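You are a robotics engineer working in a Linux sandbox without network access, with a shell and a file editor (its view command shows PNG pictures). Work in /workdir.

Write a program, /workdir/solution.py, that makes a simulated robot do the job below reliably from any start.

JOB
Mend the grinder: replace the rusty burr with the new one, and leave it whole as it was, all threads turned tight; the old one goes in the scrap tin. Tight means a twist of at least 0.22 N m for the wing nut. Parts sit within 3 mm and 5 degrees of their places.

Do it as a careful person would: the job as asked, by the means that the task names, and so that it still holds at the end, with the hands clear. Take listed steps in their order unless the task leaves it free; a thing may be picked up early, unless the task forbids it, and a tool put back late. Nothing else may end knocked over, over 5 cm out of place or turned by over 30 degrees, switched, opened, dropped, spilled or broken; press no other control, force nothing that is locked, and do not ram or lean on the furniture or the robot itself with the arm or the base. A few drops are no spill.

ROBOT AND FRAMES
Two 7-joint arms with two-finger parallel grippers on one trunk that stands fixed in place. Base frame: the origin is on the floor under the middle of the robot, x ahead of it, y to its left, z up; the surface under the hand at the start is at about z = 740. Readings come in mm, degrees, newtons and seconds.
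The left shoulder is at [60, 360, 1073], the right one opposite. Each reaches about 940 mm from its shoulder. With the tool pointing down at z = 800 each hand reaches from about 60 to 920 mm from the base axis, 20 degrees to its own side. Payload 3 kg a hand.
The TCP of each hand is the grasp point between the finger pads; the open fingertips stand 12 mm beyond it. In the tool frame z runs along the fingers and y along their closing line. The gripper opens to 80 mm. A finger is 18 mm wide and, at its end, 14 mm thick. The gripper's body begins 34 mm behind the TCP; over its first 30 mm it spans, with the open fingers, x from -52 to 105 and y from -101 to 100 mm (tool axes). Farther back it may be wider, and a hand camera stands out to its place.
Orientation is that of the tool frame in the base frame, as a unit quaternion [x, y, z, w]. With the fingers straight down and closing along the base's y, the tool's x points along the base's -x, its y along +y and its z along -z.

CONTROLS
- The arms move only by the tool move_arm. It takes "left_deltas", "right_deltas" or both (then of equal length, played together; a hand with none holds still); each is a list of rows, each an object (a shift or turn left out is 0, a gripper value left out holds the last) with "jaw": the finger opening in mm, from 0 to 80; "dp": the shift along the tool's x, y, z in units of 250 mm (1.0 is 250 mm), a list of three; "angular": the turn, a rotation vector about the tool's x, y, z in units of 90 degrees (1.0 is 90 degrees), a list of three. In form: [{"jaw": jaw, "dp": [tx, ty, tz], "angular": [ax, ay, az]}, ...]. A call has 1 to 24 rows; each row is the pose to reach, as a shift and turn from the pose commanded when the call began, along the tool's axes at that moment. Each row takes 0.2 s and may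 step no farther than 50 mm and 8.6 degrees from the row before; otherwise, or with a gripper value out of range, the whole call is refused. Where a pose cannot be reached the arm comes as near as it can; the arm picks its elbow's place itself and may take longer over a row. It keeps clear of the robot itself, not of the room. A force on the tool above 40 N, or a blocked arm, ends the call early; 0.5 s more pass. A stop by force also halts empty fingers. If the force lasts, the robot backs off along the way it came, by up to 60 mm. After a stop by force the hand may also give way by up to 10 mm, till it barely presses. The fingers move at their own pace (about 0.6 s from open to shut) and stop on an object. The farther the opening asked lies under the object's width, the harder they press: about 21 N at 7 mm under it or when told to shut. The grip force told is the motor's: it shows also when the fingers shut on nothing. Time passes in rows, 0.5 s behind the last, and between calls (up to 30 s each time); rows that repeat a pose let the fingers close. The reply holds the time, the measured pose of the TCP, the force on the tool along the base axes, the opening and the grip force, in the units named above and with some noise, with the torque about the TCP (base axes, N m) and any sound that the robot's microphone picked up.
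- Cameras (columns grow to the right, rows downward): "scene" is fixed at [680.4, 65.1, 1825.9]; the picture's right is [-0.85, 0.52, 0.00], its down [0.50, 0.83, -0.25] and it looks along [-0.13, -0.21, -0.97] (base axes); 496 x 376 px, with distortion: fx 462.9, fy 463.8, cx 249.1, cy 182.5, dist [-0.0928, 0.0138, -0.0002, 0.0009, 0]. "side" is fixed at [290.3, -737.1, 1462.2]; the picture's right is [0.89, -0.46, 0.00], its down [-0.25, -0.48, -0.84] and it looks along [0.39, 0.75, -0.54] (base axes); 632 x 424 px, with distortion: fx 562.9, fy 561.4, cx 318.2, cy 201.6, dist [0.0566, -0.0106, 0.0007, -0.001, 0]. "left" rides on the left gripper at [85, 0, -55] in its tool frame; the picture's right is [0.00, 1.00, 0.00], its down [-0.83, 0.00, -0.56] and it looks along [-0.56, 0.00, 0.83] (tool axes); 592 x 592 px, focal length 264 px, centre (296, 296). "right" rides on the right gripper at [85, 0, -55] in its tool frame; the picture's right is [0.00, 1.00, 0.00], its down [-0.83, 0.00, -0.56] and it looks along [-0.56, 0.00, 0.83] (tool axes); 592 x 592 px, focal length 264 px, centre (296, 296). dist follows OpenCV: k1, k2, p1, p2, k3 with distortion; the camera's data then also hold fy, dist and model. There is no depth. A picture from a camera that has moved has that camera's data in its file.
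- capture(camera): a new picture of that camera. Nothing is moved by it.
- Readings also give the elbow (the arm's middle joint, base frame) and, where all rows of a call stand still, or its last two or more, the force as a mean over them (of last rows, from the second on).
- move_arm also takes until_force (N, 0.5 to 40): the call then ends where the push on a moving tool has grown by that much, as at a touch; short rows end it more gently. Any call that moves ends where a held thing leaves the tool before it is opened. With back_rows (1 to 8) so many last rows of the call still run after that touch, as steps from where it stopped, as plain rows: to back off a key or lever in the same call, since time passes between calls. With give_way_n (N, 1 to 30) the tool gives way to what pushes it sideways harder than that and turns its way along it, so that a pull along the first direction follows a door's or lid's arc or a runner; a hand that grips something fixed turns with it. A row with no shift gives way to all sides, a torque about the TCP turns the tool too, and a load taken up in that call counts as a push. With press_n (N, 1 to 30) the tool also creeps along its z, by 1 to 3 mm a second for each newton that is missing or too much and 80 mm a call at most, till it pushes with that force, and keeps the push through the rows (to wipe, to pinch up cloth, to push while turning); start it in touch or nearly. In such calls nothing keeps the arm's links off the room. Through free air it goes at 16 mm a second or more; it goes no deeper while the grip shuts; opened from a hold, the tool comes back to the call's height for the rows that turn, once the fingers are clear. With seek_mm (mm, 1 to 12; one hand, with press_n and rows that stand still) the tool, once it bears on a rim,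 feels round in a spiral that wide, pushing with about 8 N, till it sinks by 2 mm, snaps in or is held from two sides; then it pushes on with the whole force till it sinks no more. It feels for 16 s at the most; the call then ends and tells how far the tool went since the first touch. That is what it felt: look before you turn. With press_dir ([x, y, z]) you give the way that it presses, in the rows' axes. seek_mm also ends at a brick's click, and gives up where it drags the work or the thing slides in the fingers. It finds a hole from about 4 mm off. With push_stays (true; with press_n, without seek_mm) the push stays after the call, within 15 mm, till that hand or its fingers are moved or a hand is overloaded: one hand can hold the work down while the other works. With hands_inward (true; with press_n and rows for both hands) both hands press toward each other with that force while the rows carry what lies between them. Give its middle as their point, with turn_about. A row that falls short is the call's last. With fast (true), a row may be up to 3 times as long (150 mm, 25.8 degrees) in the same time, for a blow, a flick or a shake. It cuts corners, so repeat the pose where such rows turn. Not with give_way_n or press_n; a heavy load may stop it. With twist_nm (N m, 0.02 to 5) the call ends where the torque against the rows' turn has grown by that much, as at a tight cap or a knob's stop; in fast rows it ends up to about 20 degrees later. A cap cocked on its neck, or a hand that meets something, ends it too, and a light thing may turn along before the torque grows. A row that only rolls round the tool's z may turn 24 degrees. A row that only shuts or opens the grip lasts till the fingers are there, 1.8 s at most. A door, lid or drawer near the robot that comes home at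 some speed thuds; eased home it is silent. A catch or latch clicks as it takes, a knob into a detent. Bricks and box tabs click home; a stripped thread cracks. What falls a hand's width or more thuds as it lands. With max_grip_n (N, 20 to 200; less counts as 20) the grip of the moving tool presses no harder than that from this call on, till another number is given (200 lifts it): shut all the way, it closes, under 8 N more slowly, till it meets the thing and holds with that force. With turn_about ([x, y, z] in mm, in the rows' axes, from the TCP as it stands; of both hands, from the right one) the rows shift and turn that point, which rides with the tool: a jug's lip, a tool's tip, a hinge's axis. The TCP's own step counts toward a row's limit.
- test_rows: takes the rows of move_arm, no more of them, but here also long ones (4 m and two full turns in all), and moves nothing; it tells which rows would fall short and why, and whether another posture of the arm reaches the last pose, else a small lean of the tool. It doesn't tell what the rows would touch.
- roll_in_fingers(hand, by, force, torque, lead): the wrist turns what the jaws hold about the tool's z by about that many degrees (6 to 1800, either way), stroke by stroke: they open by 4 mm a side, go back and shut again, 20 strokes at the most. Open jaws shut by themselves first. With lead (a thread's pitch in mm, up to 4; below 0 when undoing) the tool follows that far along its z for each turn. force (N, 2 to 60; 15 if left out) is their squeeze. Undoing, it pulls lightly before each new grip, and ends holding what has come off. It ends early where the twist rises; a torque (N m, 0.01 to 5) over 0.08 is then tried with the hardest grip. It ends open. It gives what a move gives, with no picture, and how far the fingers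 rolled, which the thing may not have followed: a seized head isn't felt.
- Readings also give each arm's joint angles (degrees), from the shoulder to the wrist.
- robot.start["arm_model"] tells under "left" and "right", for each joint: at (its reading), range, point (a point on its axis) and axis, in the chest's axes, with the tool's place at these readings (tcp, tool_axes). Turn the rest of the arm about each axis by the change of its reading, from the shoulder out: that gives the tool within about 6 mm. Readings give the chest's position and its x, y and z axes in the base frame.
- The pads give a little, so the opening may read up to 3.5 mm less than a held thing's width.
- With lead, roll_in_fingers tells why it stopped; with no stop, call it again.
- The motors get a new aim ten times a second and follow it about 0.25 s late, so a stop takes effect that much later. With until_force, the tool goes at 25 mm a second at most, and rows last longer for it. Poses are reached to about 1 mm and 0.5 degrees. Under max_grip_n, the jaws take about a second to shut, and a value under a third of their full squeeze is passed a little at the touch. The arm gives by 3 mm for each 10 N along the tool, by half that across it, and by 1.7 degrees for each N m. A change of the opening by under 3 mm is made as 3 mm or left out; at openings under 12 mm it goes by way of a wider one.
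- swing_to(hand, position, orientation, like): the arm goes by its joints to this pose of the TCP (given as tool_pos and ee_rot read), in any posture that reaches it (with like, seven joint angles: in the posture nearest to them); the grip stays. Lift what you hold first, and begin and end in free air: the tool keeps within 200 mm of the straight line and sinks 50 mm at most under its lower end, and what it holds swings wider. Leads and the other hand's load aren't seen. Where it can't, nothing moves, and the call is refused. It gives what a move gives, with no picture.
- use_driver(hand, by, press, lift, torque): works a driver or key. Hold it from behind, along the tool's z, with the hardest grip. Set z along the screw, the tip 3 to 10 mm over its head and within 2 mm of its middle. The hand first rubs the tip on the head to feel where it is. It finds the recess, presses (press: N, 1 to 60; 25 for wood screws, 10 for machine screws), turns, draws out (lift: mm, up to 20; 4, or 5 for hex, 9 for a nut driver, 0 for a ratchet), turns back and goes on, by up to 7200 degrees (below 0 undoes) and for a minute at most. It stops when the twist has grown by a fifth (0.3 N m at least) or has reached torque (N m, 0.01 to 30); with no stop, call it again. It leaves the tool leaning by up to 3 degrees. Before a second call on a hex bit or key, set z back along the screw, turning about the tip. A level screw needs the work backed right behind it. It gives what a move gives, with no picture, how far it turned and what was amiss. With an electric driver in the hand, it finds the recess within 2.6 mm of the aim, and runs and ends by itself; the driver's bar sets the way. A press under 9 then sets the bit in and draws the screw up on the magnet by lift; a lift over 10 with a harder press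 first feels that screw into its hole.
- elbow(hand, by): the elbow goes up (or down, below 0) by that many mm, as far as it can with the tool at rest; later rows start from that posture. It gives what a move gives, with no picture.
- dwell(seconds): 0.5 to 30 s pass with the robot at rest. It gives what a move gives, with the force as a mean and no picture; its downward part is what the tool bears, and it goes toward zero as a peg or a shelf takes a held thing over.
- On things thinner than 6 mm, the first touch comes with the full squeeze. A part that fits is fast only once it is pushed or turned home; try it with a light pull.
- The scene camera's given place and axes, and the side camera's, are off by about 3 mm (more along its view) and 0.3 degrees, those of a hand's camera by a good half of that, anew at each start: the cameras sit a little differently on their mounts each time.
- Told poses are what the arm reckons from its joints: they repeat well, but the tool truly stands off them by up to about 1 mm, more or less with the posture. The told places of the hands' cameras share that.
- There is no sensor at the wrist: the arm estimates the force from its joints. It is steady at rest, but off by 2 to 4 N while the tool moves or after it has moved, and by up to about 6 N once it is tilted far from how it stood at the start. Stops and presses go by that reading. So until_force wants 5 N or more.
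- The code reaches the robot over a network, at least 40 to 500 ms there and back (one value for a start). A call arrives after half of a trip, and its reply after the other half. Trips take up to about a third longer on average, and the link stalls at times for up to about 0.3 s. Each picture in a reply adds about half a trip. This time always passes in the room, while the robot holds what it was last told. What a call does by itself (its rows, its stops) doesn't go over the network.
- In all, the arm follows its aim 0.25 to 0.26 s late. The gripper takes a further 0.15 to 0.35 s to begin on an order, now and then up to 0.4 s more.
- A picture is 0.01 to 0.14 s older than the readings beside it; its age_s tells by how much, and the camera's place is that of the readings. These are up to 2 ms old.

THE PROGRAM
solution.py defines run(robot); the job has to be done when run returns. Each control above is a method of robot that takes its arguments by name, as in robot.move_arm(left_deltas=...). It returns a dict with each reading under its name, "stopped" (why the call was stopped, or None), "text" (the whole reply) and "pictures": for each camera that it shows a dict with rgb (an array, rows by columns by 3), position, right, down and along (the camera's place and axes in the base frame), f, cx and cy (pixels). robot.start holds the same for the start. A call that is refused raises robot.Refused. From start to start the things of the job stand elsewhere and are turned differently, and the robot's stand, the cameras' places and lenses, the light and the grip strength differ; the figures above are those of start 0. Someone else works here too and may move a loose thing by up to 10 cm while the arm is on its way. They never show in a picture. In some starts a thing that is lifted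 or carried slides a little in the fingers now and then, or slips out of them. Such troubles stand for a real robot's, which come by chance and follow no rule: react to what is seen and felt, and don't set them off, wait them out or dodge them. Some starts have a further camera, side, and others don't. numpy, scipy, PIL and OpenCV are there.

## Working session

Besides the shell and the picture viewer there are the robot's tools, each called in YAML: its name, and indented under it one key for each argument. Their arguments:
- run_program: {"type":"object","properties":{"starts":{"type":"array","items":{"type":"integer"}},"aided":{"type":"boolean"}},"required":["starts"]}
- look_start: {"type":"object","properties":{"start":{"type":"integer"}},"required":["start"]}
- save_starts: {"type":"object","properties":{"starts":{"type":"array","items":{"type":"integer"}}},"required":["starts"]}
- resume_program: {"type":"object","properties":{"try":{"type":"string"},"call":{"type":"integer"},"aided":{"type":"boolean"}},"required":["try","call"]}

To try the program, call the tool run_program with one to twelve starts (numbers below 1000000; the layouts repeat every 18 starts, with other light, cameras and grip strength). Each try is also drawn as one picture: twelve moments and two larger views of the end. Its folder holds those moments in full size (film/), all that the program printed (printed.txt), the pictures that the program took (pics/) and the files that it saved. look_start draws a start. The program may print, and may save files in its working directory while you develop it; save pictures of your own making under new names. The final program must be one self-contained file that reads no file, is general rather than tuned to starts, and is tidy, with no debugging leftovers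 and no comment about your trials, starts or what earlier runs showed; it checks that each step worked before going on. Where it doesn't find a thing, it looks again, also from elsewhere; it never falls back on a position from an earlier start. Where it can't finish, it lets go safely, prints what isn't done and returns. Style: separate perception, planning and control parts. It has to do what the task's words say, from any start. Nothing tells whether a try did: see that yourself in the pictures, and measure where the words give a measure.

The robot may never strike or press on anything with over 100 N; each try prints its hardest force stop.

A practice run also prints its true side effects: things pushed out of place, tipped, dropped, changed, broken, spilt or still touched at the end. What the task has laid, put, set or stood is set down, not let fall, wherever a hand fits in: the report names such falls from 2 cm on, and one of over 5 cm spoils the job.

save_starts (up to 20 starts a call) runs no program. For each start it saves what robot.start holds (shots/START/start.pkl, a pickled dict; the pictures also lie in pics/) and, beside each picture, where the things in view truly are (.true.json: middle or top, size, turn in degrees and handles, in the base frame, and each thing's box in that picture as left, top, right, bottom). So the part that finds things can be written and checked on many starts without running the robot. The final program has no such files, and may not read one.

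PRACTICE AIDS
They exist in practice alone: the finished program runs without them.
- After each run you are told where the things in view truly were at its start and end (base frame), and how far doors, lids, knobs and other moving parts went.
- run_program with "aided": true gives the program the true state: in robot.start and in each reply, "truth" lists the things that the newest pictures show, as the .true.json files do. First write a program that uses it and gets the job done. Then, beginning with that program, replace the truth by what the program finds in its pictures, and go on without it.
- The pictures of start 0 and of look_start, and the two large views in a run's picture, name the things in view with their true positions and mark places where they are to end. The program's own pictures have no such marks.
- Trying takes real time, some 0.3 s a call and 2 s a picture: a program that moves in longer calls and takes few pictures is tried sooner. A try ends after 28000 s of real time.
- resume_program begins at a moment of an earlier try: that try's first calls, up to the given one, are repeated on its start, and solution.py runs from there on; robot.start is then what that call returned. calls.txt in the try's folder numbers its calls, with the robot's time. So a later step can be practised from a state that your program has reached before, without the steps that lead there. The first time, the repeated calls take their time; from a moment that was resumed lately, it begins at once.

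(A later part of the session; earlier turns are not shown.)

```bash
cd /workdir; cat src/a_*.py src/c_*.py src/e_*.py src/g_*.py
```

```text
"""Mend the grinder: strip it, put the rusty burr in the scrap tin, fit the new one and rebuild it.

Lengths are in mm and angles in degrees. A pose is a 4 x 4 matrix in the robot's base frame.
The file has five parts: geometry, perception, planning, control and the job itself.
"""
import itertools
from functools import cached_property, partial
from typing import NamedTuple

import cv2
import numpy as np
from scipy.spatial import ConvexHull, cKDTree
from scipy.spatial.distance import cdist
from scipy.spatial.transform import Rotation


class Failed(Exception):
    """A step cannot be done."""


class Retry(Exception):
    """A step went wrong in a way that another attempt can put right."""


class Slip(Retry):
    """The fingers have closed in on the part that they held."""


WING = [(8, 1), (22.8, 10), (22.8, 21.8), (15.6, 21.8), (8, 13)]
NUT = Shape([Round((10.5, 0), (10.5, 14)), slab(WING, 5.8), slab([(-x, z) for x, z in WING], 5.8)],
            [Round((5.1, 0), (5.1, 14))], period=180, grain=3, lies=[(87, 23), (87, -23), (134, 0), (180, 0)])
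BUSH = Shape([Round((14, 0), (14, 8))], [Round((5.8, 0), (5.8, 8))], grain=3, lies=[(90, 0)])
KNOB = Round((7, 7), (8.5, 16), (11, 28), (12, 35), (11.7, 39), (10.5, 43), (8, 46.5), (4, 48.5), (1, 49),
             at=(68, 0), smooth=True)
CRANK = Shape([square(29, (0, 13)), block((14.5, 78), (-7.6, 7.6), (0, 7)), KNOB],
              [square(17.6, (0, 13))], period=360, grain=4, lies=[(84, 9), (-84, 9), (0, -156), (0, 87), (0, -90)])
BELL = Shape([Round((39, 0), (39, 36.2), (27, 36.2), (27, 82))],
             [Round((34.5, 0), (34.5, 32), (22.2, 32), (22.2, 82))], lies=[(90, 0), (105, 0), (180, 0)])
RUNNER = Shape([Round((26, 0), (26, 11), (12.3, 11), (12.3, 75.2)), square(17, (75.2, 88))],
               [square(10.8, (0, 88))], period=90, grain=4, lies=[(102, 0), (71, 71), (180, 0)])
BURR = Shape([Round((27, 0), (27, 13))], [Round((5.4, 0), (5.4, 13))], grain=4, lies=[(90, 0)])
SPOUT = Convex([(x, y, z + rise) for x in (-11.5, 11.5) for y, z in ((-38, 47), (-86, 29)) for rise in (0, 9)])
BASE = Shape([block((-58.7, 58.7), (-44, 44), (0, 9.5)), Round((35, 10), (26, 30), (27, 38), (41, 48), smooth=True),
              Round((40.8, 48), (40.8, 60), (33.3, 60), (33.3, 63.6)), SPOUT], period=360)
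SPINDLE = Shape([Round((4.85, 64), (4.85, 181), (3.9, 182))], grain=3)
TIN = Shape([chamfered((118, 98, 0), (118, 98, 24.5))], [chamfered((112, 92, 4), (106, 86, 24.5))], period=180, grain=4)
LEAFLET = Shape([Convex([(x, y, z) for x in (-210, 210) for y, z in ((-96, 0), (39, 265), (45, 0))])],
                period=360, grain=14)

# The hand, in the tool frame; a finger's origin is on the face of its pad.
PAD = Shape([block((-9, 8.7), (-0.15, 8.95), (-5.5, 9.6))])
FINGER = Shape([block((-9, 9), (0.5, 14), (-5.5, 11)),
                Convex([(x, y, z) for x in (-10, 10)
                        for y, z in ((8, -5.5), (15, -5.5), (31, -22), (38, -36), (15, -36), (15, -17))])])
PALM = Shape([slab([(side * x, z) for side in (-1, 1)
                    for x, z in ((19, -34), (25, -60), (32, -100), (32, -137))], 204)])
WRIST = Shape([block((-52, -20), (-25, 25), (-82, -42)), slab([(74, -62), (96, -47), (111, -69), (89, -84)], 30),
               slab([(30, -90), (80, -62), (89, -80), (30, -107)], 16), Round((48, -290), (48, -107))])
CAMERA_MOUNT = shift(85, 0, -55) @ turn(y=-34.3) @ turn(z=90)


def pads(gap):
    return [(PAD, turn(z=side) @ shift(y=gap / 2)) for side in (0, 180)]


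def hand_pieces(tool, gap):
    """The shapes of the hand with their poses."""
    return [(FINGER, tool @ local) for _, local in pads(gap)] + [(PALM, tool), (WRIST, tool)]




# How far a thing may be from where it is thought to be: three shifts and three turns.
ON_TABLE = [4, 4, 0.7, 0.1, 0.1, 4]
ASKEW = [4, 4, 4, 8, 8, 8]
ON_SPINDLE = [0.6, 0.6, 2, 2, 2, 4]
IN_FINGERS = [1.0, 0.3, 0.25, 0.3, 1.0, 0.3]
SLID = [4, 0.3, 4, 0.5, 10, 0.5]


class Thing:
    """Something in the room, and where it is believed to be."""

    def __init__(self, name, shape, seat=None, colour='other', seen=0.42):
        self.name, self.shape, self.colour = name, shape, colour
        self.seat = seat                # the height of its foot in the grinder
        self.seen = seen                # the share of its edges that must show for it to count as seen
        self.pose = None                # None while it is in a hand or its place is unknown
        self.lost_at = None

    @property
    def middle(self):
        return carry(self.pose, self.shape.middle)

    @property
    def stands(self):
        return tilt_of(self.pose) < 10

    def lose(self, pose):
        """Note that it was last known at this pose and has to be looked for."""
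        self.pose, self.lost_at = None, pose


def best_turn(shape, pose, views, yaws, screens):
    """The pose, turned about the shape's own axis by the one of the yaws that suits the views best."""
    return max((search(alone(shape), pose @ turn(z=yaw), views, 0, [0], screens) for yaw in yaws),
               key=lambda found: found[0])[1]


def in_fingers(shape, held, views):
    """The pose in the tool of a held shape that was last at held, and the support for it."""
    views = [view.from_tool() for view in views]
    still = refine(alone(shape), held, views, IN_FINGERS, reach=2.5, pivot=np.zeros(3))
    angles = range(-24, 25, 3) if still[1] > 0.5 else range(-60, 61, 3)
    starts = [search(alone(shape), turn(y=angle) @ held, views, 11, [0], plane=(0, 2)) for angle in angles]
    slid = refine(alone(shape), max(starts, key=lambda start: start[0])[1], views, SLID, reach=2.5, pivot=np.zeros(3))
    return slid if slid[1] > still[1] + 0.02 else still


def lying(shape, pose, views, screens):
    """Fit a loose shape near a pose: flat on the table if it can be, else propped up on something.

    The flat sides of the tipped crank mirror the table and show fewer edges, which its support makes up for.
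    """
    fits = []
    if tilt_of(pose) < 12:
        fits.append(refine(alone(shape), upright(pose), views, ON_TABLE, screens, reach=3.0))
    if len(shape.rests) > 1:
        pivot = carry(pose, shape.middle)
        for reach in (5.0, 3.0):
            pose, support = refine(alone(shape), pose, views, ASKEW, screens, reach=reach, pivot=pivot)
        fits.append((pose, support - 0.05 * len(fits) + 0.06 * (shape is CRANK and tilt_of(pose) > 45)))
    return max(fits, key=lambda fit: fit[1])


class World:
    """What is known of the table and the things on it."""

    CELL = 5.0
    CORNER = np.array([150.0, -800.0])
    CELLS = (200, 300)

    def __init__(self):
        self.table = 740.0
        self.bare = np.zeros(self.CELLS, bool)
        self.axis = None                # the foot of the spindle, turned as the crank was found
        self.base, self.spindle = Thing('grinder', BASE, 0, 'blue', 0.3), Thing('spindle', SPINDLE, 0)
        self.old_burr, self.new_burr = Thing('rusty burr', BURR, 64), Thing('new burr', BURR, 64)
        self.runner, self.bell = Thing('runner', RUNNER, 77), Thing('bell', BELL, 60)
        self.crank, self.bush = Thing('crank', CRANK, 152), Thing('bush', BUSH, 165)
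        self.nut = Thing('wing nut', NUT, 173)
        self.tin = Thing('scrap tin', TIN, colour='red', seen=0.22)
        self.leaflet = Thing('leaflet', LEAFLET, colour='paper', seen=0.15)
        self.grinder = [self.base, self.spindle, self.old_burr, self.runner, self.bell, self.crank, self.bush, self.nut]
        self.things = self.grinder + [self.new_burr, self.tin, self.leaflet]

    def obstacles(self, *left_out):
        return [thing for thing in self.things if thing.pose is not None and thing not in left_out]

    def pieces(self, *left_out):
        return [(thing.shape, thing.pose) for thing in self.obstacles(*left_out)]

    def on_grinder(self, pose):
        return np.linalg.norm((pose - self.axis)[:2, 3]) < 12

    def beside(self, pose):
        """The things that something at this pose lies on, in or under."""
        return [thing for thing in self.obstacles() if np.linalg.norm((thing.pose - pose)[:2, 3]) < 22]

    def seat_of(self, part):
        """Where a part belongs in the grinder. The crank follows the square on the runner."""
        if part is self.crank and self.runner.pose is not None:
            turned = wrap(yaw_of(self.runner.pose) - yaw_of(self.axis), 90)
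            return placed(self.axis @ turn(z=turned), self.runner.pose[:3, 3] + [0, 0, part.seat - self.runner.seat])
        return self.spindle.pose @ shift(z=part.seat)

    def seated(self, part):
        """Whether a part is down in its place. Until the nut clamps them, all but the bell may sit a little askew."""
        if part.pose is None:
            return False
        if part is self.crank and abs(wrap(yaw_of(part.pose) - yaw_of(self.axis))) > 4.5:
            return False
        play = 2.2 if part is self.bell else 4.5
        return np.abs(part.pose - self.axis @ shift(z=part.seat))[:3, 3].max() < play and tilt_of(part.pose) < 2 * play

    def grid(self):
        """The middles of the cells of the table's map."""
        cells = np.moveaxis(np.indices(self.CELLS), 0, -1) * self.CELL + self.CORNER
        return np.dstack([cells, np.full(self.CELLS, self.table)])

    def map_table(self, view):
        """Mark the cells where the view shows the bare table, or a known thing on it other than the leaflet."""
        bare = (view.colours['table'] | view.covered(self.pieces(self.leaflet))) & ~view.covered(view.screens)
        self.bare |= view.sample(bare, self.grid()) > 0.5

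    def table_top(self):
        """The mask of the cells that lie within the outline of the table."""
        outlines = cv2.findContours(self.bare.astype(np.uint8), cv2.RETR_EXTERNAL, cv2.CHAIN_APPROX_SIMPLE)[0]
        return cv2.fillConvexPoly(np.zeros(self.CELLS, np.uint8), cv2.convexHull(max(outlines, key=cv2.contourArea)), 1)

    def patches(self, thing, view):
        """Places where the view shows something of the thing's colour and size that no known thing explains."""
        places = self.grid() + [0, 0, min(thing.shape.height / 2, 25)]
        coloured = view.colours[thing.colour] & ~view.covered(view.screens)
        shown = view.sample(coloured & ~view.covered(self.pieces(thing)), places)
        if thing.lost_at is not None:   # it may have come to lie in the tin or on the grinder's foot
            shown += view.sample(coloured & ~view.covered(self.pieces(thing, self.tin, self.base)), places)
            shown *= np.where(self.bare, 0.5, 0.25)
        spread = thing.shape.radius / 2 / self.CELL
        near, far = (cv2.GaussianBlur(shown * self.table_top(), (0, 0), spread * scale) for scale in (0.8, 2.4))
        peaks = (near - far == cv2.dilate(near - far, np.ones((7, 7)))) & (near - far > 0.07)
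        return list(places[peaks][np.argsort((far - near)[peaks])[:8]])

    def presence(self, thing, pose, view):
        """How far (0 to 1) the view bears out that something other than the table fills the thing's outline."""
        points = carry(pose, thing.shape.skin)
        filled = view.sample(~view.colours['table'], points[None])[0] * view.shows(points, self.pieces(thing))
        return min(1.0, filled.mean() / 0.45)

    def candidates(self, thing, view, places, shapes=None):
        """Poses in which the view may show a thing that rests near one of the places, with scores; the best first."""
        shape, known, found = thing.shape, self.pieces(thing), []
        for place, rest in itertools.product(places, shape.rests):
            period = shape.period if tilt_of(rest) % 180 < 1 else 360
            pose = shift(*(place - carry(rest, shape.middle))[:2], self.table) @ rest
            yaws = np.arange(0, max(period, 1), 6)
            score, pose = search(shapes or alone(shape), pose, [view], 15 + shape.radius / 3, yaws, known)
            found.append((score * self.presence(thing, pose, view), pose))
        return sorted(found, key=lambda candidate: -candidate[0])

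    def spot(self, thing, views, shapes=None):
        """Search the views for a thing that stands on the table; its pose or None."""
        found = [each for view in views for each in self.candidates(thing, view, self.patches(thing, view), shapes)]
        standing = [pose for _, pose in sorted(found, key=lambda candidate: -candidate[0]) if tilt_of(pose) < 1]
        fits = [refine(shapes or alone(thing.shape), pose, views, ON_TABLE, self.pieces(thing), reach=3.0)
                for pose in standing[:5]]
        pose, support = max(fits, key=lambda fit: fit[1], default=(None, 0.0))
        return pose if support > thing.seen else None

    def leads(self, thing, view):
        """The places where the view may show a lost thing, the likeliest first; it is unlikely to have gone far."""
        rated = [(score * np.exp(-np.linalg.norm((pose - thing.lost_at)[:2, 3]) / 800), carry(pose, thing.shape.middle))
                 for score, pose in self.candidates(thing, view, self.patches(thing, view))]
        return [place for score, place in sorted(rated, key=lambda lead: -lead[0]) if score > thing.seen / 2]

    def locate(self, thing, views, place):
        """Work out from close views how a thing lies near a place; returns its pose and the support for that."""
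        fits = []
        for view in views:
            for _, pose in self.candidates(thing, view, [place])[:3]:
                ray = view.eye - carry(pose, thing.shape.middle)
                starts = [shift(*ray * rise / ray[2]) @ pose for rise in (0, 8)]
                fits += [lying(thing.shape, start, views, self.pieces(thing)) for start in starts]
        fits = [(pose, support * np.mean([self.presence(thing, pose, view) for view in views]))
                for pose, support in fits]
        pose, support = max(fits, key=lambda fit: fit[1])
        return self.right_side_up(thing, pose, views[-1]), support

    def right_side_up(self, thing, pose, view):
        """A ring's outline is the same either way up; the new burr's upper side is told by its grooves."""
        if thing.shape not in (BURR, BUSH):
            return pose
        flip = shift(z=thing.shape.height) @ turn(x=180)
        top = pose if tilt_of(pose) < 90 else pose @ flip
        if thing is not self.new_burr or tilt_of(top) > 45:
            return top
        return top if view.ripple(top @ shift(z=BURR.height), (15, 19, 23)) > 0.06 else top @ flip

    def spot_grinder(self, views):
        """Find the whole grinder."""
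        body = alone(BASE) + [(BELL, shift(z=self.bell.seat)), (BUSH, shift(z=self.bush.seat))]
        pose = self.spot(self.base, views, body)
        if pose is not None:
            self.base.pose = self.axis = pose
            self.measure_grinder(views)

    def measure_grinder(self, views):
        """Fit the whole grinder, with the turns of its crank and its nut; it also tells the height of the table."""
        def best_turn_of(part, yaws):
            pose = best_turn(part.shape, self.axis @ shift(z=part.seat), views, yaws, [])
            return turn(z=yaw_of(pose) - yaw_of(self.axis))

        turns = {self.base: best_turn_of(self.base, yaw_of(self.base.pose) - yaw_of(self.axis) + np.array([0, 180])),
                 self.crank: best_turn_of(self.crank, range(0, 360, 4)),
                 self.nut: best_turn_of(self.nut, range(0, 180, 4))}
        parts = [self.base, self.bell, self.crank, self.bush, self.nut]
        group = [(part.shape, shift(z=part.seat) @ turns.get(part, np.eye(4))) for part in parts]
        pose = upright(refine(group, self.axis, views, [4, 4, 4, 0.01, 0.01, 2])[0])
        for part in self.grinder:
            part.pose = pose @ shift(z=part.seat) @ turns.get(part, turns[self.crank])
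        self.follow(self.crank, views)
        self.axis = self.spindle.pose = placed(turn(z=yaw_of(self.crank.pose)), pose[:3, 3])
        self.table = pose[2, 3]

    def spot_leaflet(self, views):
        """Find the leaflet, which stands near the grinder and faces the robot, by the outline of its paper."""
        views = [view.only('paper') for view in views]
        known = self.pieces(self.leaflet)
        rough = []
        for view in views:
            rows, columns = np.nonzero((view.image[..., 0] > 0) & ~view.covered(known + view.screens))
            places = view.at_height(np.c_[columns, rows][::20], self.table + 80)
            rough += list(places[np.linalg.norm(places - self.base.middle, axis=1) < 450])
        if rough:
            pose = shift(*np.median(rough, axis=0)[:2], self.table) @ turn(z=-90)
            pose = search(alone(LEAFLET), pose, views, 150, np.arange(-30, 31, 3), known)[1]
            pose, support = refine(alone(LEAFLET), pose, views, [8, 8, 0.1, 0.01, 0.01, 2], known)
            self.leaflet.pose = pose if support > self.leaflet.seen else None

    def survey(self, views):
        """Find in the views what is still missing; returns the things that remain so."""
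        for view in views:
            self.map_table(view)
        if self.base.pose is None:
            self.spot_grinder(views)
        if self.leaflet.pose is None and self.base.pose is not None:
            self.spot_leaflet(views)
        for thing in (self.tin, self.new_burr):
            if thing.pose is None:
                thing.pose = self.spot(thing, views)
        for view in views:
            self.map_table(view)
        return [thing for thing in (self.base, self.leaflet, self.tin, self.new_burr) if thing.pose is None]

    def follow(self, thing, views):
        """Bring the pose of a thing up to date from views of its place; returns whether it is there."""
        shape, pose, known = thing.shape, thing.pose, self.pieces(thing)
        half = shape.period // 2
        if self.on_grinder(pose):
            pose = best_turn(shape, pose, views, range(-half, half + 1, 3), known)
            rises = np.outer(np.arange(-5, 5.1, 0.5), -DOWN)
            other = shift(*rises[edge_scores([(shape, pose)], views, rises, known).argmax()]) @ pose
            same, other = (refine(alone(shape), start, views, ON_SPINDLE, known, reach=3.0) for start in (pose, other))
            pose, support = other if other[1] > same[1] + 0.05 else same
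        else:
            half = min(half, 45) if thing.stands and shape is not CRANK else 15
            pose = search(alone(shape), pose, views, 20, range(-half, half + 1, 3), known)[1]
            pose, support = lying(shape, pose, views, known)
        if support > thing.seen:
            thing.pose = upright(pose) if tilt_of(pose) < (2 if self.on_grinder(pose) else 4) else pose
        return support > thing.seen

    def on_spindle(self, part, views):
        """Look whether a lost part is on the spindle, where the crank may hang askew; returns whether it is there."""
        known, half = self.pieces(part), part.shape.period // 2
        starts = []
        for rise, droop in itertools.product(range(0, 16, 3), (0, 8, 16) if part is self.crank else (0,)):
            for yaw in range(-half, half + 1, 4):
                pose = self.axis @ shift(z=part.seat + rise) @ turn(z=yaw) @ turn(y=droop)
                starts.append(search(alone(part.shape), pose, views[:2], 0, [0], known))
        starts.sort(key=lambda start: -start[0])
        fits = [refine(alone(part.shape), pose, views, ON_SPINDLE, known, reach=3.0) for _, pose in starts[:5]]
        pose, support = max(fits, key=lambda fit: fit[1])
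        if support > part.seen:
            part.pose = pose
        return support > part.seen

    def on_bell(self, burr, views):
        """Look whether a lost burr lies on top of the bell; returns whether it does."""
        known = self.pieces(burr)
        pose = search(alone(BURR), upright(self.bell.pose) @ shift(z=BELL.height), views, 18, [0], known)[1]
        pose, support = refine(alone(BURR), pose, views, ON_TABLE, known, reach=3.0)
        if support > burr.seen + 0.1:
            burr.pose = self.right_side_up(burr, upright(pose), views[-1])
        return burr.pose is not None

    def sight_spindle(self, views):
        """Measure the spindle as the arm reckons it in the posture from which the views were taken.

        All that shows of the grinder gives its height; where its tip shows well, that gives its place more closely.
        """
        built = self.beside(self.axis)
        group = [(thing.shape, placed(upright(inverse(self.axis) @ thing.pose), [0, 0, thing.seat])) for thing in built]
        rough, support = refine(group, self.axis, views, [1.5, 1.5, 2, 0.01, 0.01, 0.01], self.pieces(*built), 6.0)
        if support < 0.3 or np.linalg.norm((rough - self.axis)[:3, 3]) < 2:
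            rough = self.axis
        pose, support = refine(alone(SPINDLE), rough, views, [1, 1, 0.7, 0.01, 0.01, 0.01], self.pieces(self.spindle),
                               reach=3.0, pivot=carry(rough, [0, 0, SPINDLE.height]))
        self.spindle.pose = pose if support > self.spindle.seen else rough


# ======================================================================================
# Control: moving one hand, feeling with it and looking through its camera
# ======================================================================================

class Hand:
    """One arm with its gripper and its camera."""

    def __init__(self, robot, side):
        self.robot, self.side, self.arm = robot, side, Arm(robot.start, side)
        self.home = pointing(self.arm.shoulder * [1, 1.65, 1] + [560, 0, 10])
        self.mounts = []                # measurements of the camera's pose on the tool
        self.part = self.held = self.grip = None    # what it holds, that part's pose in the tool, and how
        self.wary = 0                   # how many of the next moves are to be made by feel
        self.read(robot.start)
        self.aim = self.tool            # the pose last commanded

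    @property
    def load(self):
        return [(self.part.shape, self.held)] if self.part else []

    @property
    def contorted(self):
        """Whether the wrist has folded over or, with nothing held, the upper arm is twisted; either cramps the arm."""
        return self.joints[5] < 0 or abs(self.joints[4]) > 140 or abs(self.joints[2]) > 80 and not self.part

    def read(self, reply):
        self.tool = shift(*reply[f'{self.side}_tool_pos'])
        self.tool[:3, :3] = Rotation.from_quat(reply[f'{self.side}_ee_rot']).as_matrix()
        self.gap = reply[f'{self.side}_finger_gap']
        self.twist = reply[f'{self.side}_wrist_torque'][2]
        self.joints = np.array(reply[f'{self.side}_joint angles'])

    def call(self, control, **arguments):
        """Use one of the robot's controls; returns why it stopped, if it did."""
        try:
            reply = getattr(self.robot, control)(**arguments)
        except self.robot.Refused as refusal:
            raise Retry(f'the robot refused a move ({refusal})') from refusal
        self.read(reply)
        return reply['stopped']

    def play(self, poses, jaw=None, **limits):
        """Go through the poses and come to rest; returns whether nothing stopped the hand."""
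        poses = [*poses, poses[-1], poses[-1]]
        while poses:
            batch, poses = poses[:24], poses[24:]
            rows, turned = [], np.zeros(3)
            for step in inverse(self.aim) @ batch:
                rotation = rotation_vector(step)
                turned = rotation - 360 * unit(rotation) if rotation @ turned < -90 ** 2 else rotation
                rows.append({'dp': (step[:3, 3] / 250).tolist(), 'angular': (turned / 90).tolist()})
            if jaw is not None:
                rows[0]['jaw'] = float(jaw)
            stopped = self.call('move_arm', **{f'{self.side}_deltas': rows}, **limits)
            if not stopped and np.linalg.norm((self.tool - batch[-1])[:3, 3]) > 4:
                self.call('dwell', seconds=1.0)
                stopped = np.linalg.norm((self.tool - batch[-1])[:3, 3]) > 6
            self.aim = self.tool if stopped else batch[-1]
            if self.part and self.gap < max(self.grip.width - 5, 1.5):
                raise Slip(f'the {self.part.name} slipped')
            if stopped:
                return False
        return True

    def move(self, *goals, jaw=None):
        """Go through free air, in straight lines; slowly and by feel if the hand has just been held up."""
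        pace, poses = (25, 5) if self.part else (40, 7), [self.aim]
        for goal in goals:
            if not np.allclose(goal, poses[-1], atol=1e-3):
                poses += self.arm.between(poses[-1], goal, *pace)
        if poses[1:] or jaw is not None:
            limits = {'until_force': 15} if self.wary else {}
            self.wary = max(0, self.wary - 1)
            if not self.play(poses[1:] or poses, jaw, **limits):
                self.wary = 3
                raise Retry('the hand was held up on its way')

    def settle(self, goal, within=0.25):
        """Go to a pose and work off the arm's small errors, but never downward, where something may be in the way."""
        self.move(goal)
        for _ in range(3):
            x, y, z = (goal - self.tool)[:3, 3]
            if np.hypot(x, y) < within:
                break
            self.play([shift(x, y, max(z, 0.0)) @ self.aim])

    def feel(self, distance, force=6.0):
        """Go up or down by the distance, but no farther than a touch; returns how much of the way is left."""
        goal = shift(z=distance) @ self.aim
        height = self.tool[2, 3] + distance
        step = 1 if abs(distance) < 17 else 1.5 if abs(distance) < 25 else 5
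        if not self.play(self.arm.between(self.aim, goal, step, 5), until_force=force):
            self.aim = placed(goal, [*goal[:2, 3], self.tool[2, 3]])
        return abs(self.tool[2, 3] - height)

    def roll(self, angle, rise=0.0, step=22.5, jaw=None, **limits):
        """Turn the upright tool anticlockwise about its own axis, once the fingers are at the given opening."""
        count = int(np.ceil(abs(angle) / step)) or 1
        shares = np.arange(1, count + 1) / count
        opening = [] if jaw is None else [self.aim]
        return self.play(opening + [self.aim @ shift(z=-rise * t) @ turn(z=-angle * t) for t in shares], jaw, **limits)

    def turn_held(self, angle, rise=0.0):
        """Turn the held part anticlockwise about the vertical through its foot."""
        foot = shift(*(self.aim @ self.held)[:3, 3])
        count = int(np.ceil(abs(angle) / 7.5)) or 1
        shares = np.arange(1, count + 1) / count
        return self.play([foot @ shift(z=rise * t) @ turn(z=angle * t) @ inverse(foot) @ self.aim for t in shares])

    def rock(self, force):
        """Press the held part down while turning it to and fro and stirring it a little."""
        foot = shift(*(self.aim @ self.held)[:3, 3])
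        phases = np.linspace(0, 4 * np.pi, 17)[1:]
        sways = [shift(0.8 * np.sin(phase), 0.8 * np.sin(1.5 * phase)) @ turn(z=3 * np.sin(phase / 2))
                 for phase in phases]
        poses = [foot @ sway @ inverse(foot) @ self.aim for sway in sways]
        self.play(poses, press_n=force, press_dir=(DOWN @ self.aim[:3, :3]).tolist())
        self.aim = self.tool

    def unfold(self):
        """Swing the arm, high over the table, into its ordinary posture."""
        self.play(self.arm.between(self.aim, shift(z=max(0, self.home[2, 3] - self.aim[2, 3])) @ self.aim, 25, 5))
        self.call('swing_to', hand=self.side, position=self.home[:3, 3].tolist(),
                  orientation=Rotation.from_matrix(self.home[:3, :3]).as_quat().tolist(),
                  like=self.arm.solve(self.home).tolist())
        self.aim = self.tool

    def set_jaw(self, jaw):
        if not any(self.play([self.aim], jaw) for _ in range(3)):
            raise Retry('the fingers were held up')

    def look(self):
        picture = self.robot.capture(camera=self.side)['pictures'][self.side]
        if len(self.mounts) < 5 and self.gap > 78:
            self.mounts += [mount for mount in [calibrate(picture, self.gap)] if mount is not None]
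        mount = placed(self.mounts[0], np.median(self.mounts, axis=0)[:3, 3]) if self.mounts else CAMERA_MOUNT
        screens = hand_pieces(self.tool, self.gap)[:3] + [(shape, self.tool @ held) for shape, held in self.load]
        return View(picture, mount, self.tool, screens)
```

```bash
cd /workdir; ls runs/048_start158 | head -30; cat runs/048_start158/printed.txt | head -40; wc -l runs/048_start158/calls.txt; ls runs/048_start158/pics | wc -l; cat mk.py; cat off.py
```

```text
calls.txt
film
film.png
pics
printed.txt
solution.py
check the work: the crank is not seen in its place
check the work: the crank is not seen in its place
check the work: the crank is not seen in its place
check the work: the crank is not seen in its place
check the work: the crank is not seen in its place
check the work: the crank is not seen in its place
check the work: the crank is not seen in its place
check the work: the crank is not seen in its place
check the work: the crank is not seen in its place
check the work: the crank is not seen in its place
Stopped: could not check the work. Not done: check the work.
602 runs/048_start158/calls.txt
212
# mk.py final | [from=RUN:CALL] [steps=N]
import sys,glob,base64,zlib,subprocess
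s=''.join(open(f).read() for f in sorted(glob.glob('/workdir/src/[a-h]_*.py')))
if sys.argv[1:]!=['final']:
    cfg={}
    for a in sys.argv[1:]:
        k,v=a.split('=',1)
        if k=='from':
            r,c=v.split(':'); cfg['state']=base64.b64encode(zlib.compress(open(sorted(glob.glob(f'/workdir/runs/*{r}'))[-1]+f'/s{int(c):04d}.pkl','rb').read())).decode()
        else: cfg[k]=eval(v)
    s+=open('/workdir/dev/trace.py').read().replace('__CFG__',repr(cfg))
open('/workdir/solution.py','w').write(s)
subprocess.run(['python3','-c','import solution'],cwd='/workdir')
"""offline: rebuild Views from an unaided try's pics"""
import json,glob,cv2,numpy as np
from solution import *
np.set_printoptions(suppress=True,precision=2,linewidth=200)
def cam(p):
    T=np.eye(4); T[:3,0],T[:3,1],T[:3,2],T[:3,3]=p['right'],p['down'],p['along'],p['position']
    u,_,vt=np.linalg.svd(T[:3,:3]); T[:3,:3]=u@vt; return T
def load(run,k,side='right'):
    f=f'/workdir/runs/{run}/pics/{k:03d}_{side}'
    p=json.load(open(f+'.json')); p['rgb']=cv2.imread(f+'.png')[...,::-1].copy(); return p
def numbers(run,side='right'): return sorted(int(f.split('/')[-1].split('_')[0]) for f in glob.glob(f'/workdir/runs/{run}/pics/*_{side}.json'))
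def draw(v,pieces,scale=2):
    im=cv2.resize(v.image[...,::-1],None,fx=scale,fy=scale,interpolation=cv2.INTER_CUBIC)
    for (s,p),c in zip(pieces,[(0,0,255),(0,255,0),(255,0,0),(0,255,255)]*5):
        for x,y in (v.project(carry(p,v.outline(s,p)[0]))+.5)*scale-.5: cv2.circle(im,(int(round(x)),int(round(y))),1,c,-1)
    return im
```

View /workdir/runs/048_start158/film.png

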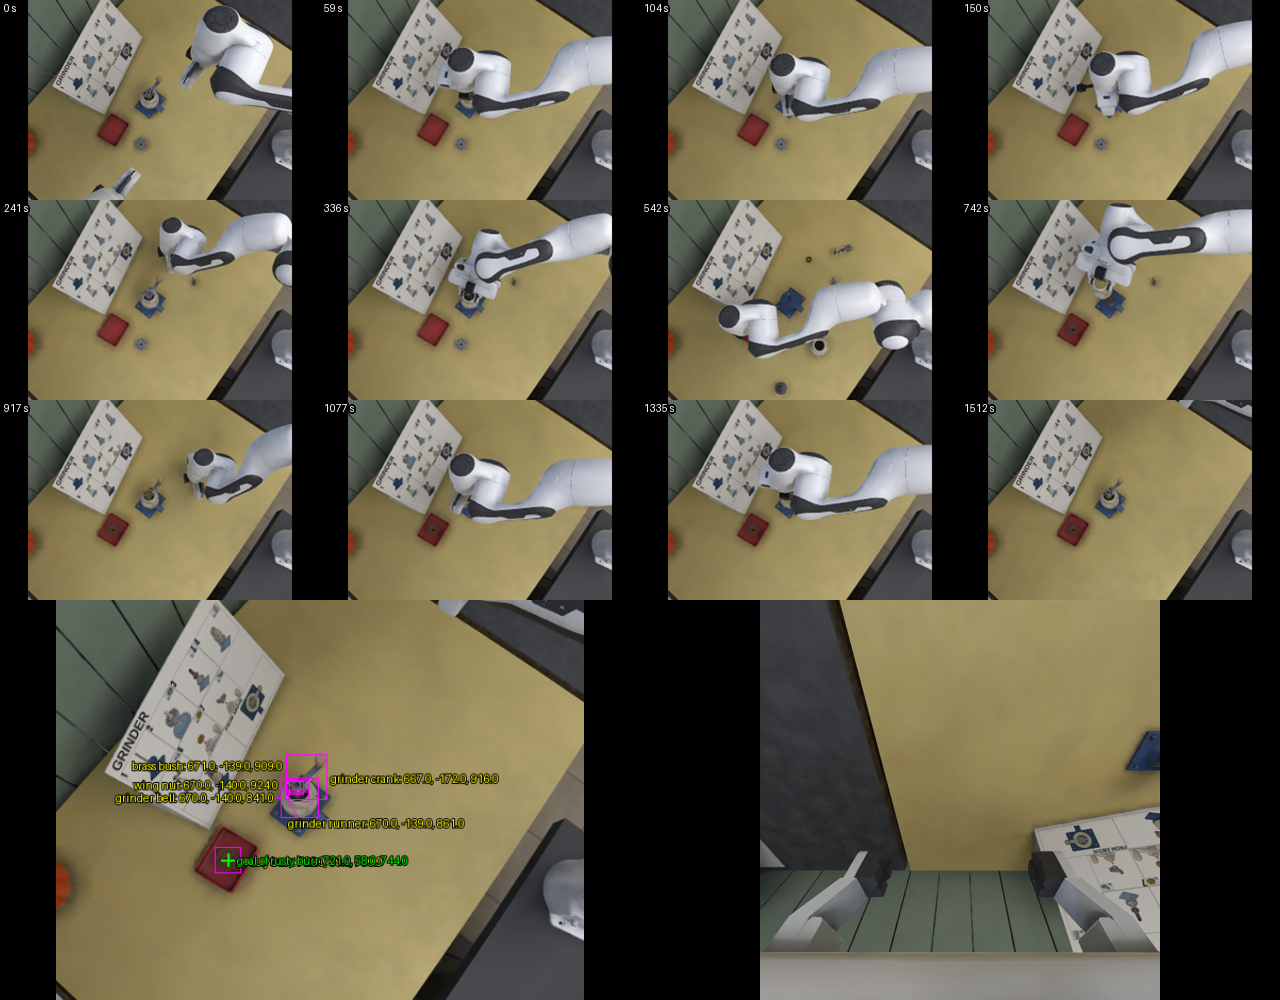

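```bash
cd /workdir; sed -n '440,602p' runs/048_start158/calls.txt | cut -c1-150 | head -170; cat dev/trace.py
```

```text
440 1024.3 s move_arm
441 1030.2 s move_arm
442 1035.6 s move_arm
443 1040.9 s move_arm
444 1043.3 s move_arm
445 1044.8 s move_arm
446 1048.0 s move_arm
447 1050.9 s move_arm
448 1056.3 s move_arm
449 1061.7 s move_arm
450 1063.6 s move_arm
451 1065.2 s move_arm
452 1068.5 s move_arm
453 1071.5 s move_arm
454 1076.8 s move_arm
455 1082.6 s move_arm
456 1084.6 s move_arm
457 1086.1 s move_arm
458 1089.5 s move_arm
459 1092.4 s move_arm
460 1099.4 s move_arm
461 1104.8 s move_arm
462 1106.7 s move_arm
463 1108.3 s move_arm
464 1111.6 s move_arm
465 1114.6 s move_arm
466 1120.0 s move_arm
467 1126.5 s move_arm
468 1128.5 s move_arm
469 1130.0 s move_arm
470 1133.3 s move_arm
471 1136.3 s move_arm
472 1141.7 s move_arm
473 1147.0 s move_arm
474 1149.0 s move_arm
475 1150.5 s move_arm
476 1153.9 s move_arm
477 1156.8 s move_arm
478 1162.2 s move_arm
479 1167.5 s move_arm
480 1169.5 s move_arm
481 1171.1 s move_arm
482 1174.5 s move_arm
483 1177.4 s move_arm
484 1182.8 s move_arm
485 1188.5 s move_arm
486 1190.5 s move_arm
487 1192.0 s move_arm
488 1195.8 s move_arm
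489 1198.7 s move_arm
490 1204.3 s move_arm
491 1209.7 s move_arm
492 1211.6 s move_arm
493 1213.2 s move_arm
494 1216.5 s move_arm
495 1219.5 s move_arm
496 1224.9 s move_arm
497 1227.9 s move_arm
498 1229.2 s move_arm
499 1230.6 s move_arm
500 1232.5 s move_arm
501 1233.8 s move_arm
502 1235.2 s move_arm
503 1237.0 s move_arm
504 1239.6 s move_arm
505 1242.6 s move_arm
506 1242.8 s capture
507 1244.5 s move_arm
508 1248.8 s move_arm
509 1249.1 s capture
510 1253.4 s move_arm
511 1253.7 s capture
512 1259.7 s move_arm
513 1265.4 s move_arm
514 1268.1 s move_arm
515 1268.4 s capture
516 1270.1 s move_arm
517 1274.5 s move_arm
518 1274.7 s capture
519 1279.0 s move_arm
520 1279.3 s capture
521 1285.3 s move_arm
522 1290.8 s move_arm
523 1293.6 s move_arm
524 1293.9 s capture
525 1295.5 s move_arm
526 1299.9 s move_arm
527 1300.1 s capture
528 1304.5 s move_arm
529 1304.7 s capture
530 1310.0 s move_arm
531 1315.5 s move_arm
532 1318.3 s move_arm
533 1318.5 s capture
534 1320.2 s move_arm
535 1324.5 s move_arm
536 1324.8 s capture
537 1329.1 s move_arm
538 1329.4 s capture
539 1334.7 s move_arm
540 1340.3 s move_arm
541 1343.0 s move_arm
542 1343.3 s capture
543 1344.9 s move_arm
544 1349.3 s move_arm
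545 1349.6 s capture
546 1353.9 s move_arm
547 1354.1 s capture
548 1359.9 s move_arm
549 1365.5 s move_arm
550 1368.0 s move_arm
551 1368.3 s capture
552 1369.9 s move_arm
553 1374.3 s move_arm
554 1374.5 s capture
555 1378.9 s move_arm
556 1379.1 s capture
557 1384.0 s move_arm
558 1389.7 s move_arm
559 1392.5 s move_arm
560 1392.7 s capture
561 1394.3 s move_arm
562 1398.7 s move_arm
563 1399.0 s capture
564 1403.3 s move_arm
565 1403.5 s capture
566 1408.4 s move_arm
567 1414.0 s move_arm
568 1416.8 s move_arm
569 1417.0 s capture
570 1418.7 s move_arm
571 1423.1 s move_arm
572 1423.3 s capture
573 1427.6 s move_arm
574 1427.9 s capture
575 1433.1 s move_arm
576 1438.7 s move_arm
577 1441.4 s move_arm
578 1441.7 s capture
579 1443.3 s move_arm
580 1447.7 s move_arm
581 1447.9 s capture
582 1452.2 s move_arm
583 1452.5 s capture
584 1458.2 s move_arm
585 1463.7 s move_arm
586 1466.5 s move_arm
587 1466.7 s capture
588 1468.3 s move_arm
589 1472.7 s move_arm
590 1473.0 s capture
591 1477.3 s move_arm
592 1477.5 s capture
593 1483.1 s move_arm
594 1488.6 s move_arm
595 1491.4 s move_arm
596 1491.6 s capture
597 1493.3 s move_arm
598 1497.6 s move_arm
599 1497.9 s capture
600 1502.2 s move_arm
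601 1502.5 s capture
602 1511.5 s move_arm


# ---------------- development tracing (not part of the final program) ----------------
_CFG = __CFG__
import pickle as _pk, sys as _sys, time as _time, traceback as _tb
np.set_printoptions(suppress=True, precision=1, linewidth=250)
_L = dict(n=0, calls=0, t=0, truth={}, f=None, job=None)
def _log(*a):
    if _L['f'] is None: _L['f'] = open('log.txt', 'w')
    print('c%d %.0fs' % (_L['calls'], _L['t']), *a, file=_L['f'], flush=True)
def _stack():
    f, out = _sys._getframe(2), []
    while f:
        if isinstance(f.f_locals.get('self'), Job) and f.f_code.co_name not in ('run', 'persist') and f.f_code.co_name[0] not in '_<': out.append(f.f_code.co_name)
        f = f.f_back
    return '.'.join(out[::-1][-3:])
class _Robot:
    def __init__(s, r): s.r, s.start, s.Refused = r, r.start, r.Refused
    def __getattr__(s, name):
        def call(**k):
            rep = getattr(s.r, name)(**k); _L['calls'] += 1; _L['t'] = rep.get('time', _L['t']); _L['rep'] = rep
            if name == 'move_arm' and rep['stopped'] and 'as was asked' not in rep['stopped']: _log('  STOP', _stack(), rep.get('right_tool_pos'), rep['stopped'][:150], [l for l in rep['text'].split('\n') if 'sound' in l or 'thud' in l])
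            if name == 'capture':
                _L['truth'] = {t['name']: t for t in rep.get('truth') or []}
            return rep
        return call
_NAMES = {'rusty burr': 'rusty burr', 'new burr': 'burr', 'runner': 'grinder runner', 'bell': 'grinder bell', 'crank': 'grinder crank', 'bush': 'brass bush', 'wing nut': 'wing nut'}
def _err(thing, pose):
    t = _L['truth'].get(_NAMES.get(thing.name))
    if not t or pose is None: return ''
    return 'err %s tyaw %.0f ttilt %s' % (carry(pose, thing.shape.middle) - t['centre'], t['yaw'], t['tilt'])
def _p(T): return 'None' if T is None else '%s y%.1f t%.1f' % (T[:3, 3], yaw_of(T), tilt_of(T))
def _wrap(owner, name, after):
    f = getattr(owner, name) if owner else globals()[name]
    def g(*a, **k):
        r = f(*a, **k); after(r, *a, **k); return r
    setattr(owner, name, g) if owner else globals().__setitem__(name, g)
def _a_play(r, h, poses, jaw=None, **k):
    rep = _L['rep']
    extra = [l for l in rep['text'].split('\n') if not l.startswith(('time', 'left', 'right', 'chest', 'stops so far')) and l != rep['stopped']]
    _log(' ', _stack(), h.side[0], h.tool[:3, 3], 'y%.0f l%.0f' % (h.arm.yaw(h.tool), 180 - tilt_of(h.tool)), 'e', (h.tool - poses[-1])[:3, 3], 'gap', h.gap, 'F', np.array(rep[h.side + '_ft_force']), 'Tz', h.twist,
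         'J%s' % ','.join('%.0f' % a for a in h.joints), k or '', (rep['stopped'] or '').replace('the force on the tool changed by as much as was asked','FORCE').replace('(right hand): ','')[11:100], str(extra)[:200] if extra else '')
_wrap(Hand, 'play', _a_play)
def _a_look(v, h):
    _L['n'] += 1; v.n = _L['n']; w = _L['job'].world
    pic = dict(v.picture); pic['png'] = cv2.imencode('.png', pic.pop('rgb'))[1]
    _pk.dump(dict(pic=pic, tag=_stack(), tool=h.tool, gap=h.gap, mount=v.mount, part=h.part and h.part.name, held=h.held, truth=list(_L['truth'].values()), axis=w.axis, table=w.table,
                  poses={t.name: t.pose for t in w.things}), open('v%03d.pkl' % v.n, 'wb'))
    _log('  LOOK', v.n)
_wrap(Hand, 'look', _a_look)
_wrap(None, 'refine', lambda r, *a, **k: _L.setdefault('sup', []).append(round(float(r[1]), 2)))
_wrap(World, 'follow', lambda r, w, t, v: _log('  FOLLOW', t.name, r, _L['sup'][-1], _p(t.pose), _err(t, t.pose)))
_wrap(World, 'spot', lambda r, w, t, *a, **k: _log('  SPOT', t.name, _L['sup'][-3:], _p(r), _err(t, r)))
_wrap(World, 'locate', lambda r, w, t, v, p: _log('  LOCATE', t.name, '%.2f' % r[1], p[:2].round(), _p(r[0]), _err(t, r[0])))
_wrap(World, 'on_bell', lambda r, w, t, v: _log('  ONBELL LOCATE', t.name, r, _L['sup'][-1], _p(t.pose), _err(t, t.pose)))
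_wrap(World, 'on_spindle', lambda r, w, t, v: r and _log('  ONSPINDLE', t.name, r, _p(t.pose), _err(t, t.pose)))
_wrap(World, 'candidates', lambda r, w, t, v, p, *a: t.lost_at is not None and _log('  CAND', t.name, len(p), ['%.2f %s t%.0f' % (s, carry(q, t.shape.middle)[:2].round(), tilt_of(q)) for s, q in r[:2]], _tru(t)))
_wrap(View, 'ripple', lambda r, *a: _log('  RIPPLE %.3f' % r))
_wrap(Planner, 'righting', lambda r, pl, t, hs: _log('  RIGHTING', t.name, r and (r[0].side, r[1].width, 'l%.0f' % (180 - tilt_of(r[2])), inverse(r[1].tool)[:3, 3].round())))
def _tru(thing):
    t = _L['truth'].get(_NAMES.get(thing.name)); return t and 'truth %s t%s' % (np.round(t['centre']), t['tilt'])
_wrap(World, 'sight_spindle', lambda r, w, v: _log('  SPINDLE', _L['sup'][-1], (w.spindle.pose - w.axis)[:3, 3].round(2).tolist()))
_wrap(World, 'measure_grinder', lambda r, w, v: _log('  AXIS', _p(w.axis), _err(w.nut, w.nut.pose)))
def _a_hold(r, j, v):
    h = j.hand; d = h.held @ h.grip.tool
    _log('  HELD', h.part.name, _L['sup'][-2:], d[:3, 3], rotation_vector(d), _err(h.part, h.tool @ h.held))
_wrap(Job, 'check_hold', _a_hold)
_persist = Job.persist
def _my_persist(j, name, step):
    def traced():
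        _log('STEP', name); _L['step'] = name
        _pk.dump(dict(poses={t.name: (t.pose, t.lost_at) for t in j.world.things}, axis=j.world.axis, table=j.world.table, bare=np.packbits(j.world.bare), step=name, threaded=j.threaded, side=j.hand.side,
                      hands=[(h.mounts, h.part and h.part.name, h.held, h.grip and tuple(h.grip), h.aim) for h in j.hands]), open('s%04d.pkl' % _L['calls'], 'wb'))
        try: return step()
        except (Retry, Failed) as e:
            _log('TROUBLE', e)
            if 'not to be found' in str(e): raise Failed('dev stop')
            raise
        except Exception: _log(_tb.format_exc()); raise
    return _persist(j, name, traced)
Job.persist = _my_persist
def run(robot):
    _L['job'] = job = Job(_Robot(robot)); t0 = _time.process_time()
    if _CFG.get('state'):
        import base64, zlib
        S = _pk.loads(zlib.decompress(base64.b64decode(_CFG['state']))); w = job.world; by = {t.name: t for t in w.things}
        for n, (a, b) in S['poses'].items(): by[n].pose, by[n].lost_at = a, b
        w.axis, w.table, w.bare = S['axis'], S['table'], np.unpackbits(S['bare']).reshape(w.CELLS) > 0; job.threaded = S['threaded']; job.hand = getattr(job, S['side'])
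        for h, (m, p, held, grip, aim) in zip(job.hands, S['hands']): h.mounts, h.part, h.held, h.grip, h.aim = m, by.get(p), held, grip and Grip(*grip), aim
        steps = job.steps(); i = [n for n, _ in steps].index(S['step']); job.steps = lambda: steps[i:i + _CFG.get('steps', 99)]
    elif _CFG.get('steps'):
        steps = job.steps(); job.steps = lambda: steps[:_CFG['steps']]
    if _CFG.get('exp'): return exec(_CFG['exp'], {**globals(), 'job': job, 'w': job.world})
    try: job.run()
    except Exception: _log(_tb.format_exc()); print(_tb.format_exc()[-400:])
    _log('END cpu %.0f' % (_time.process_time() - t0))
```

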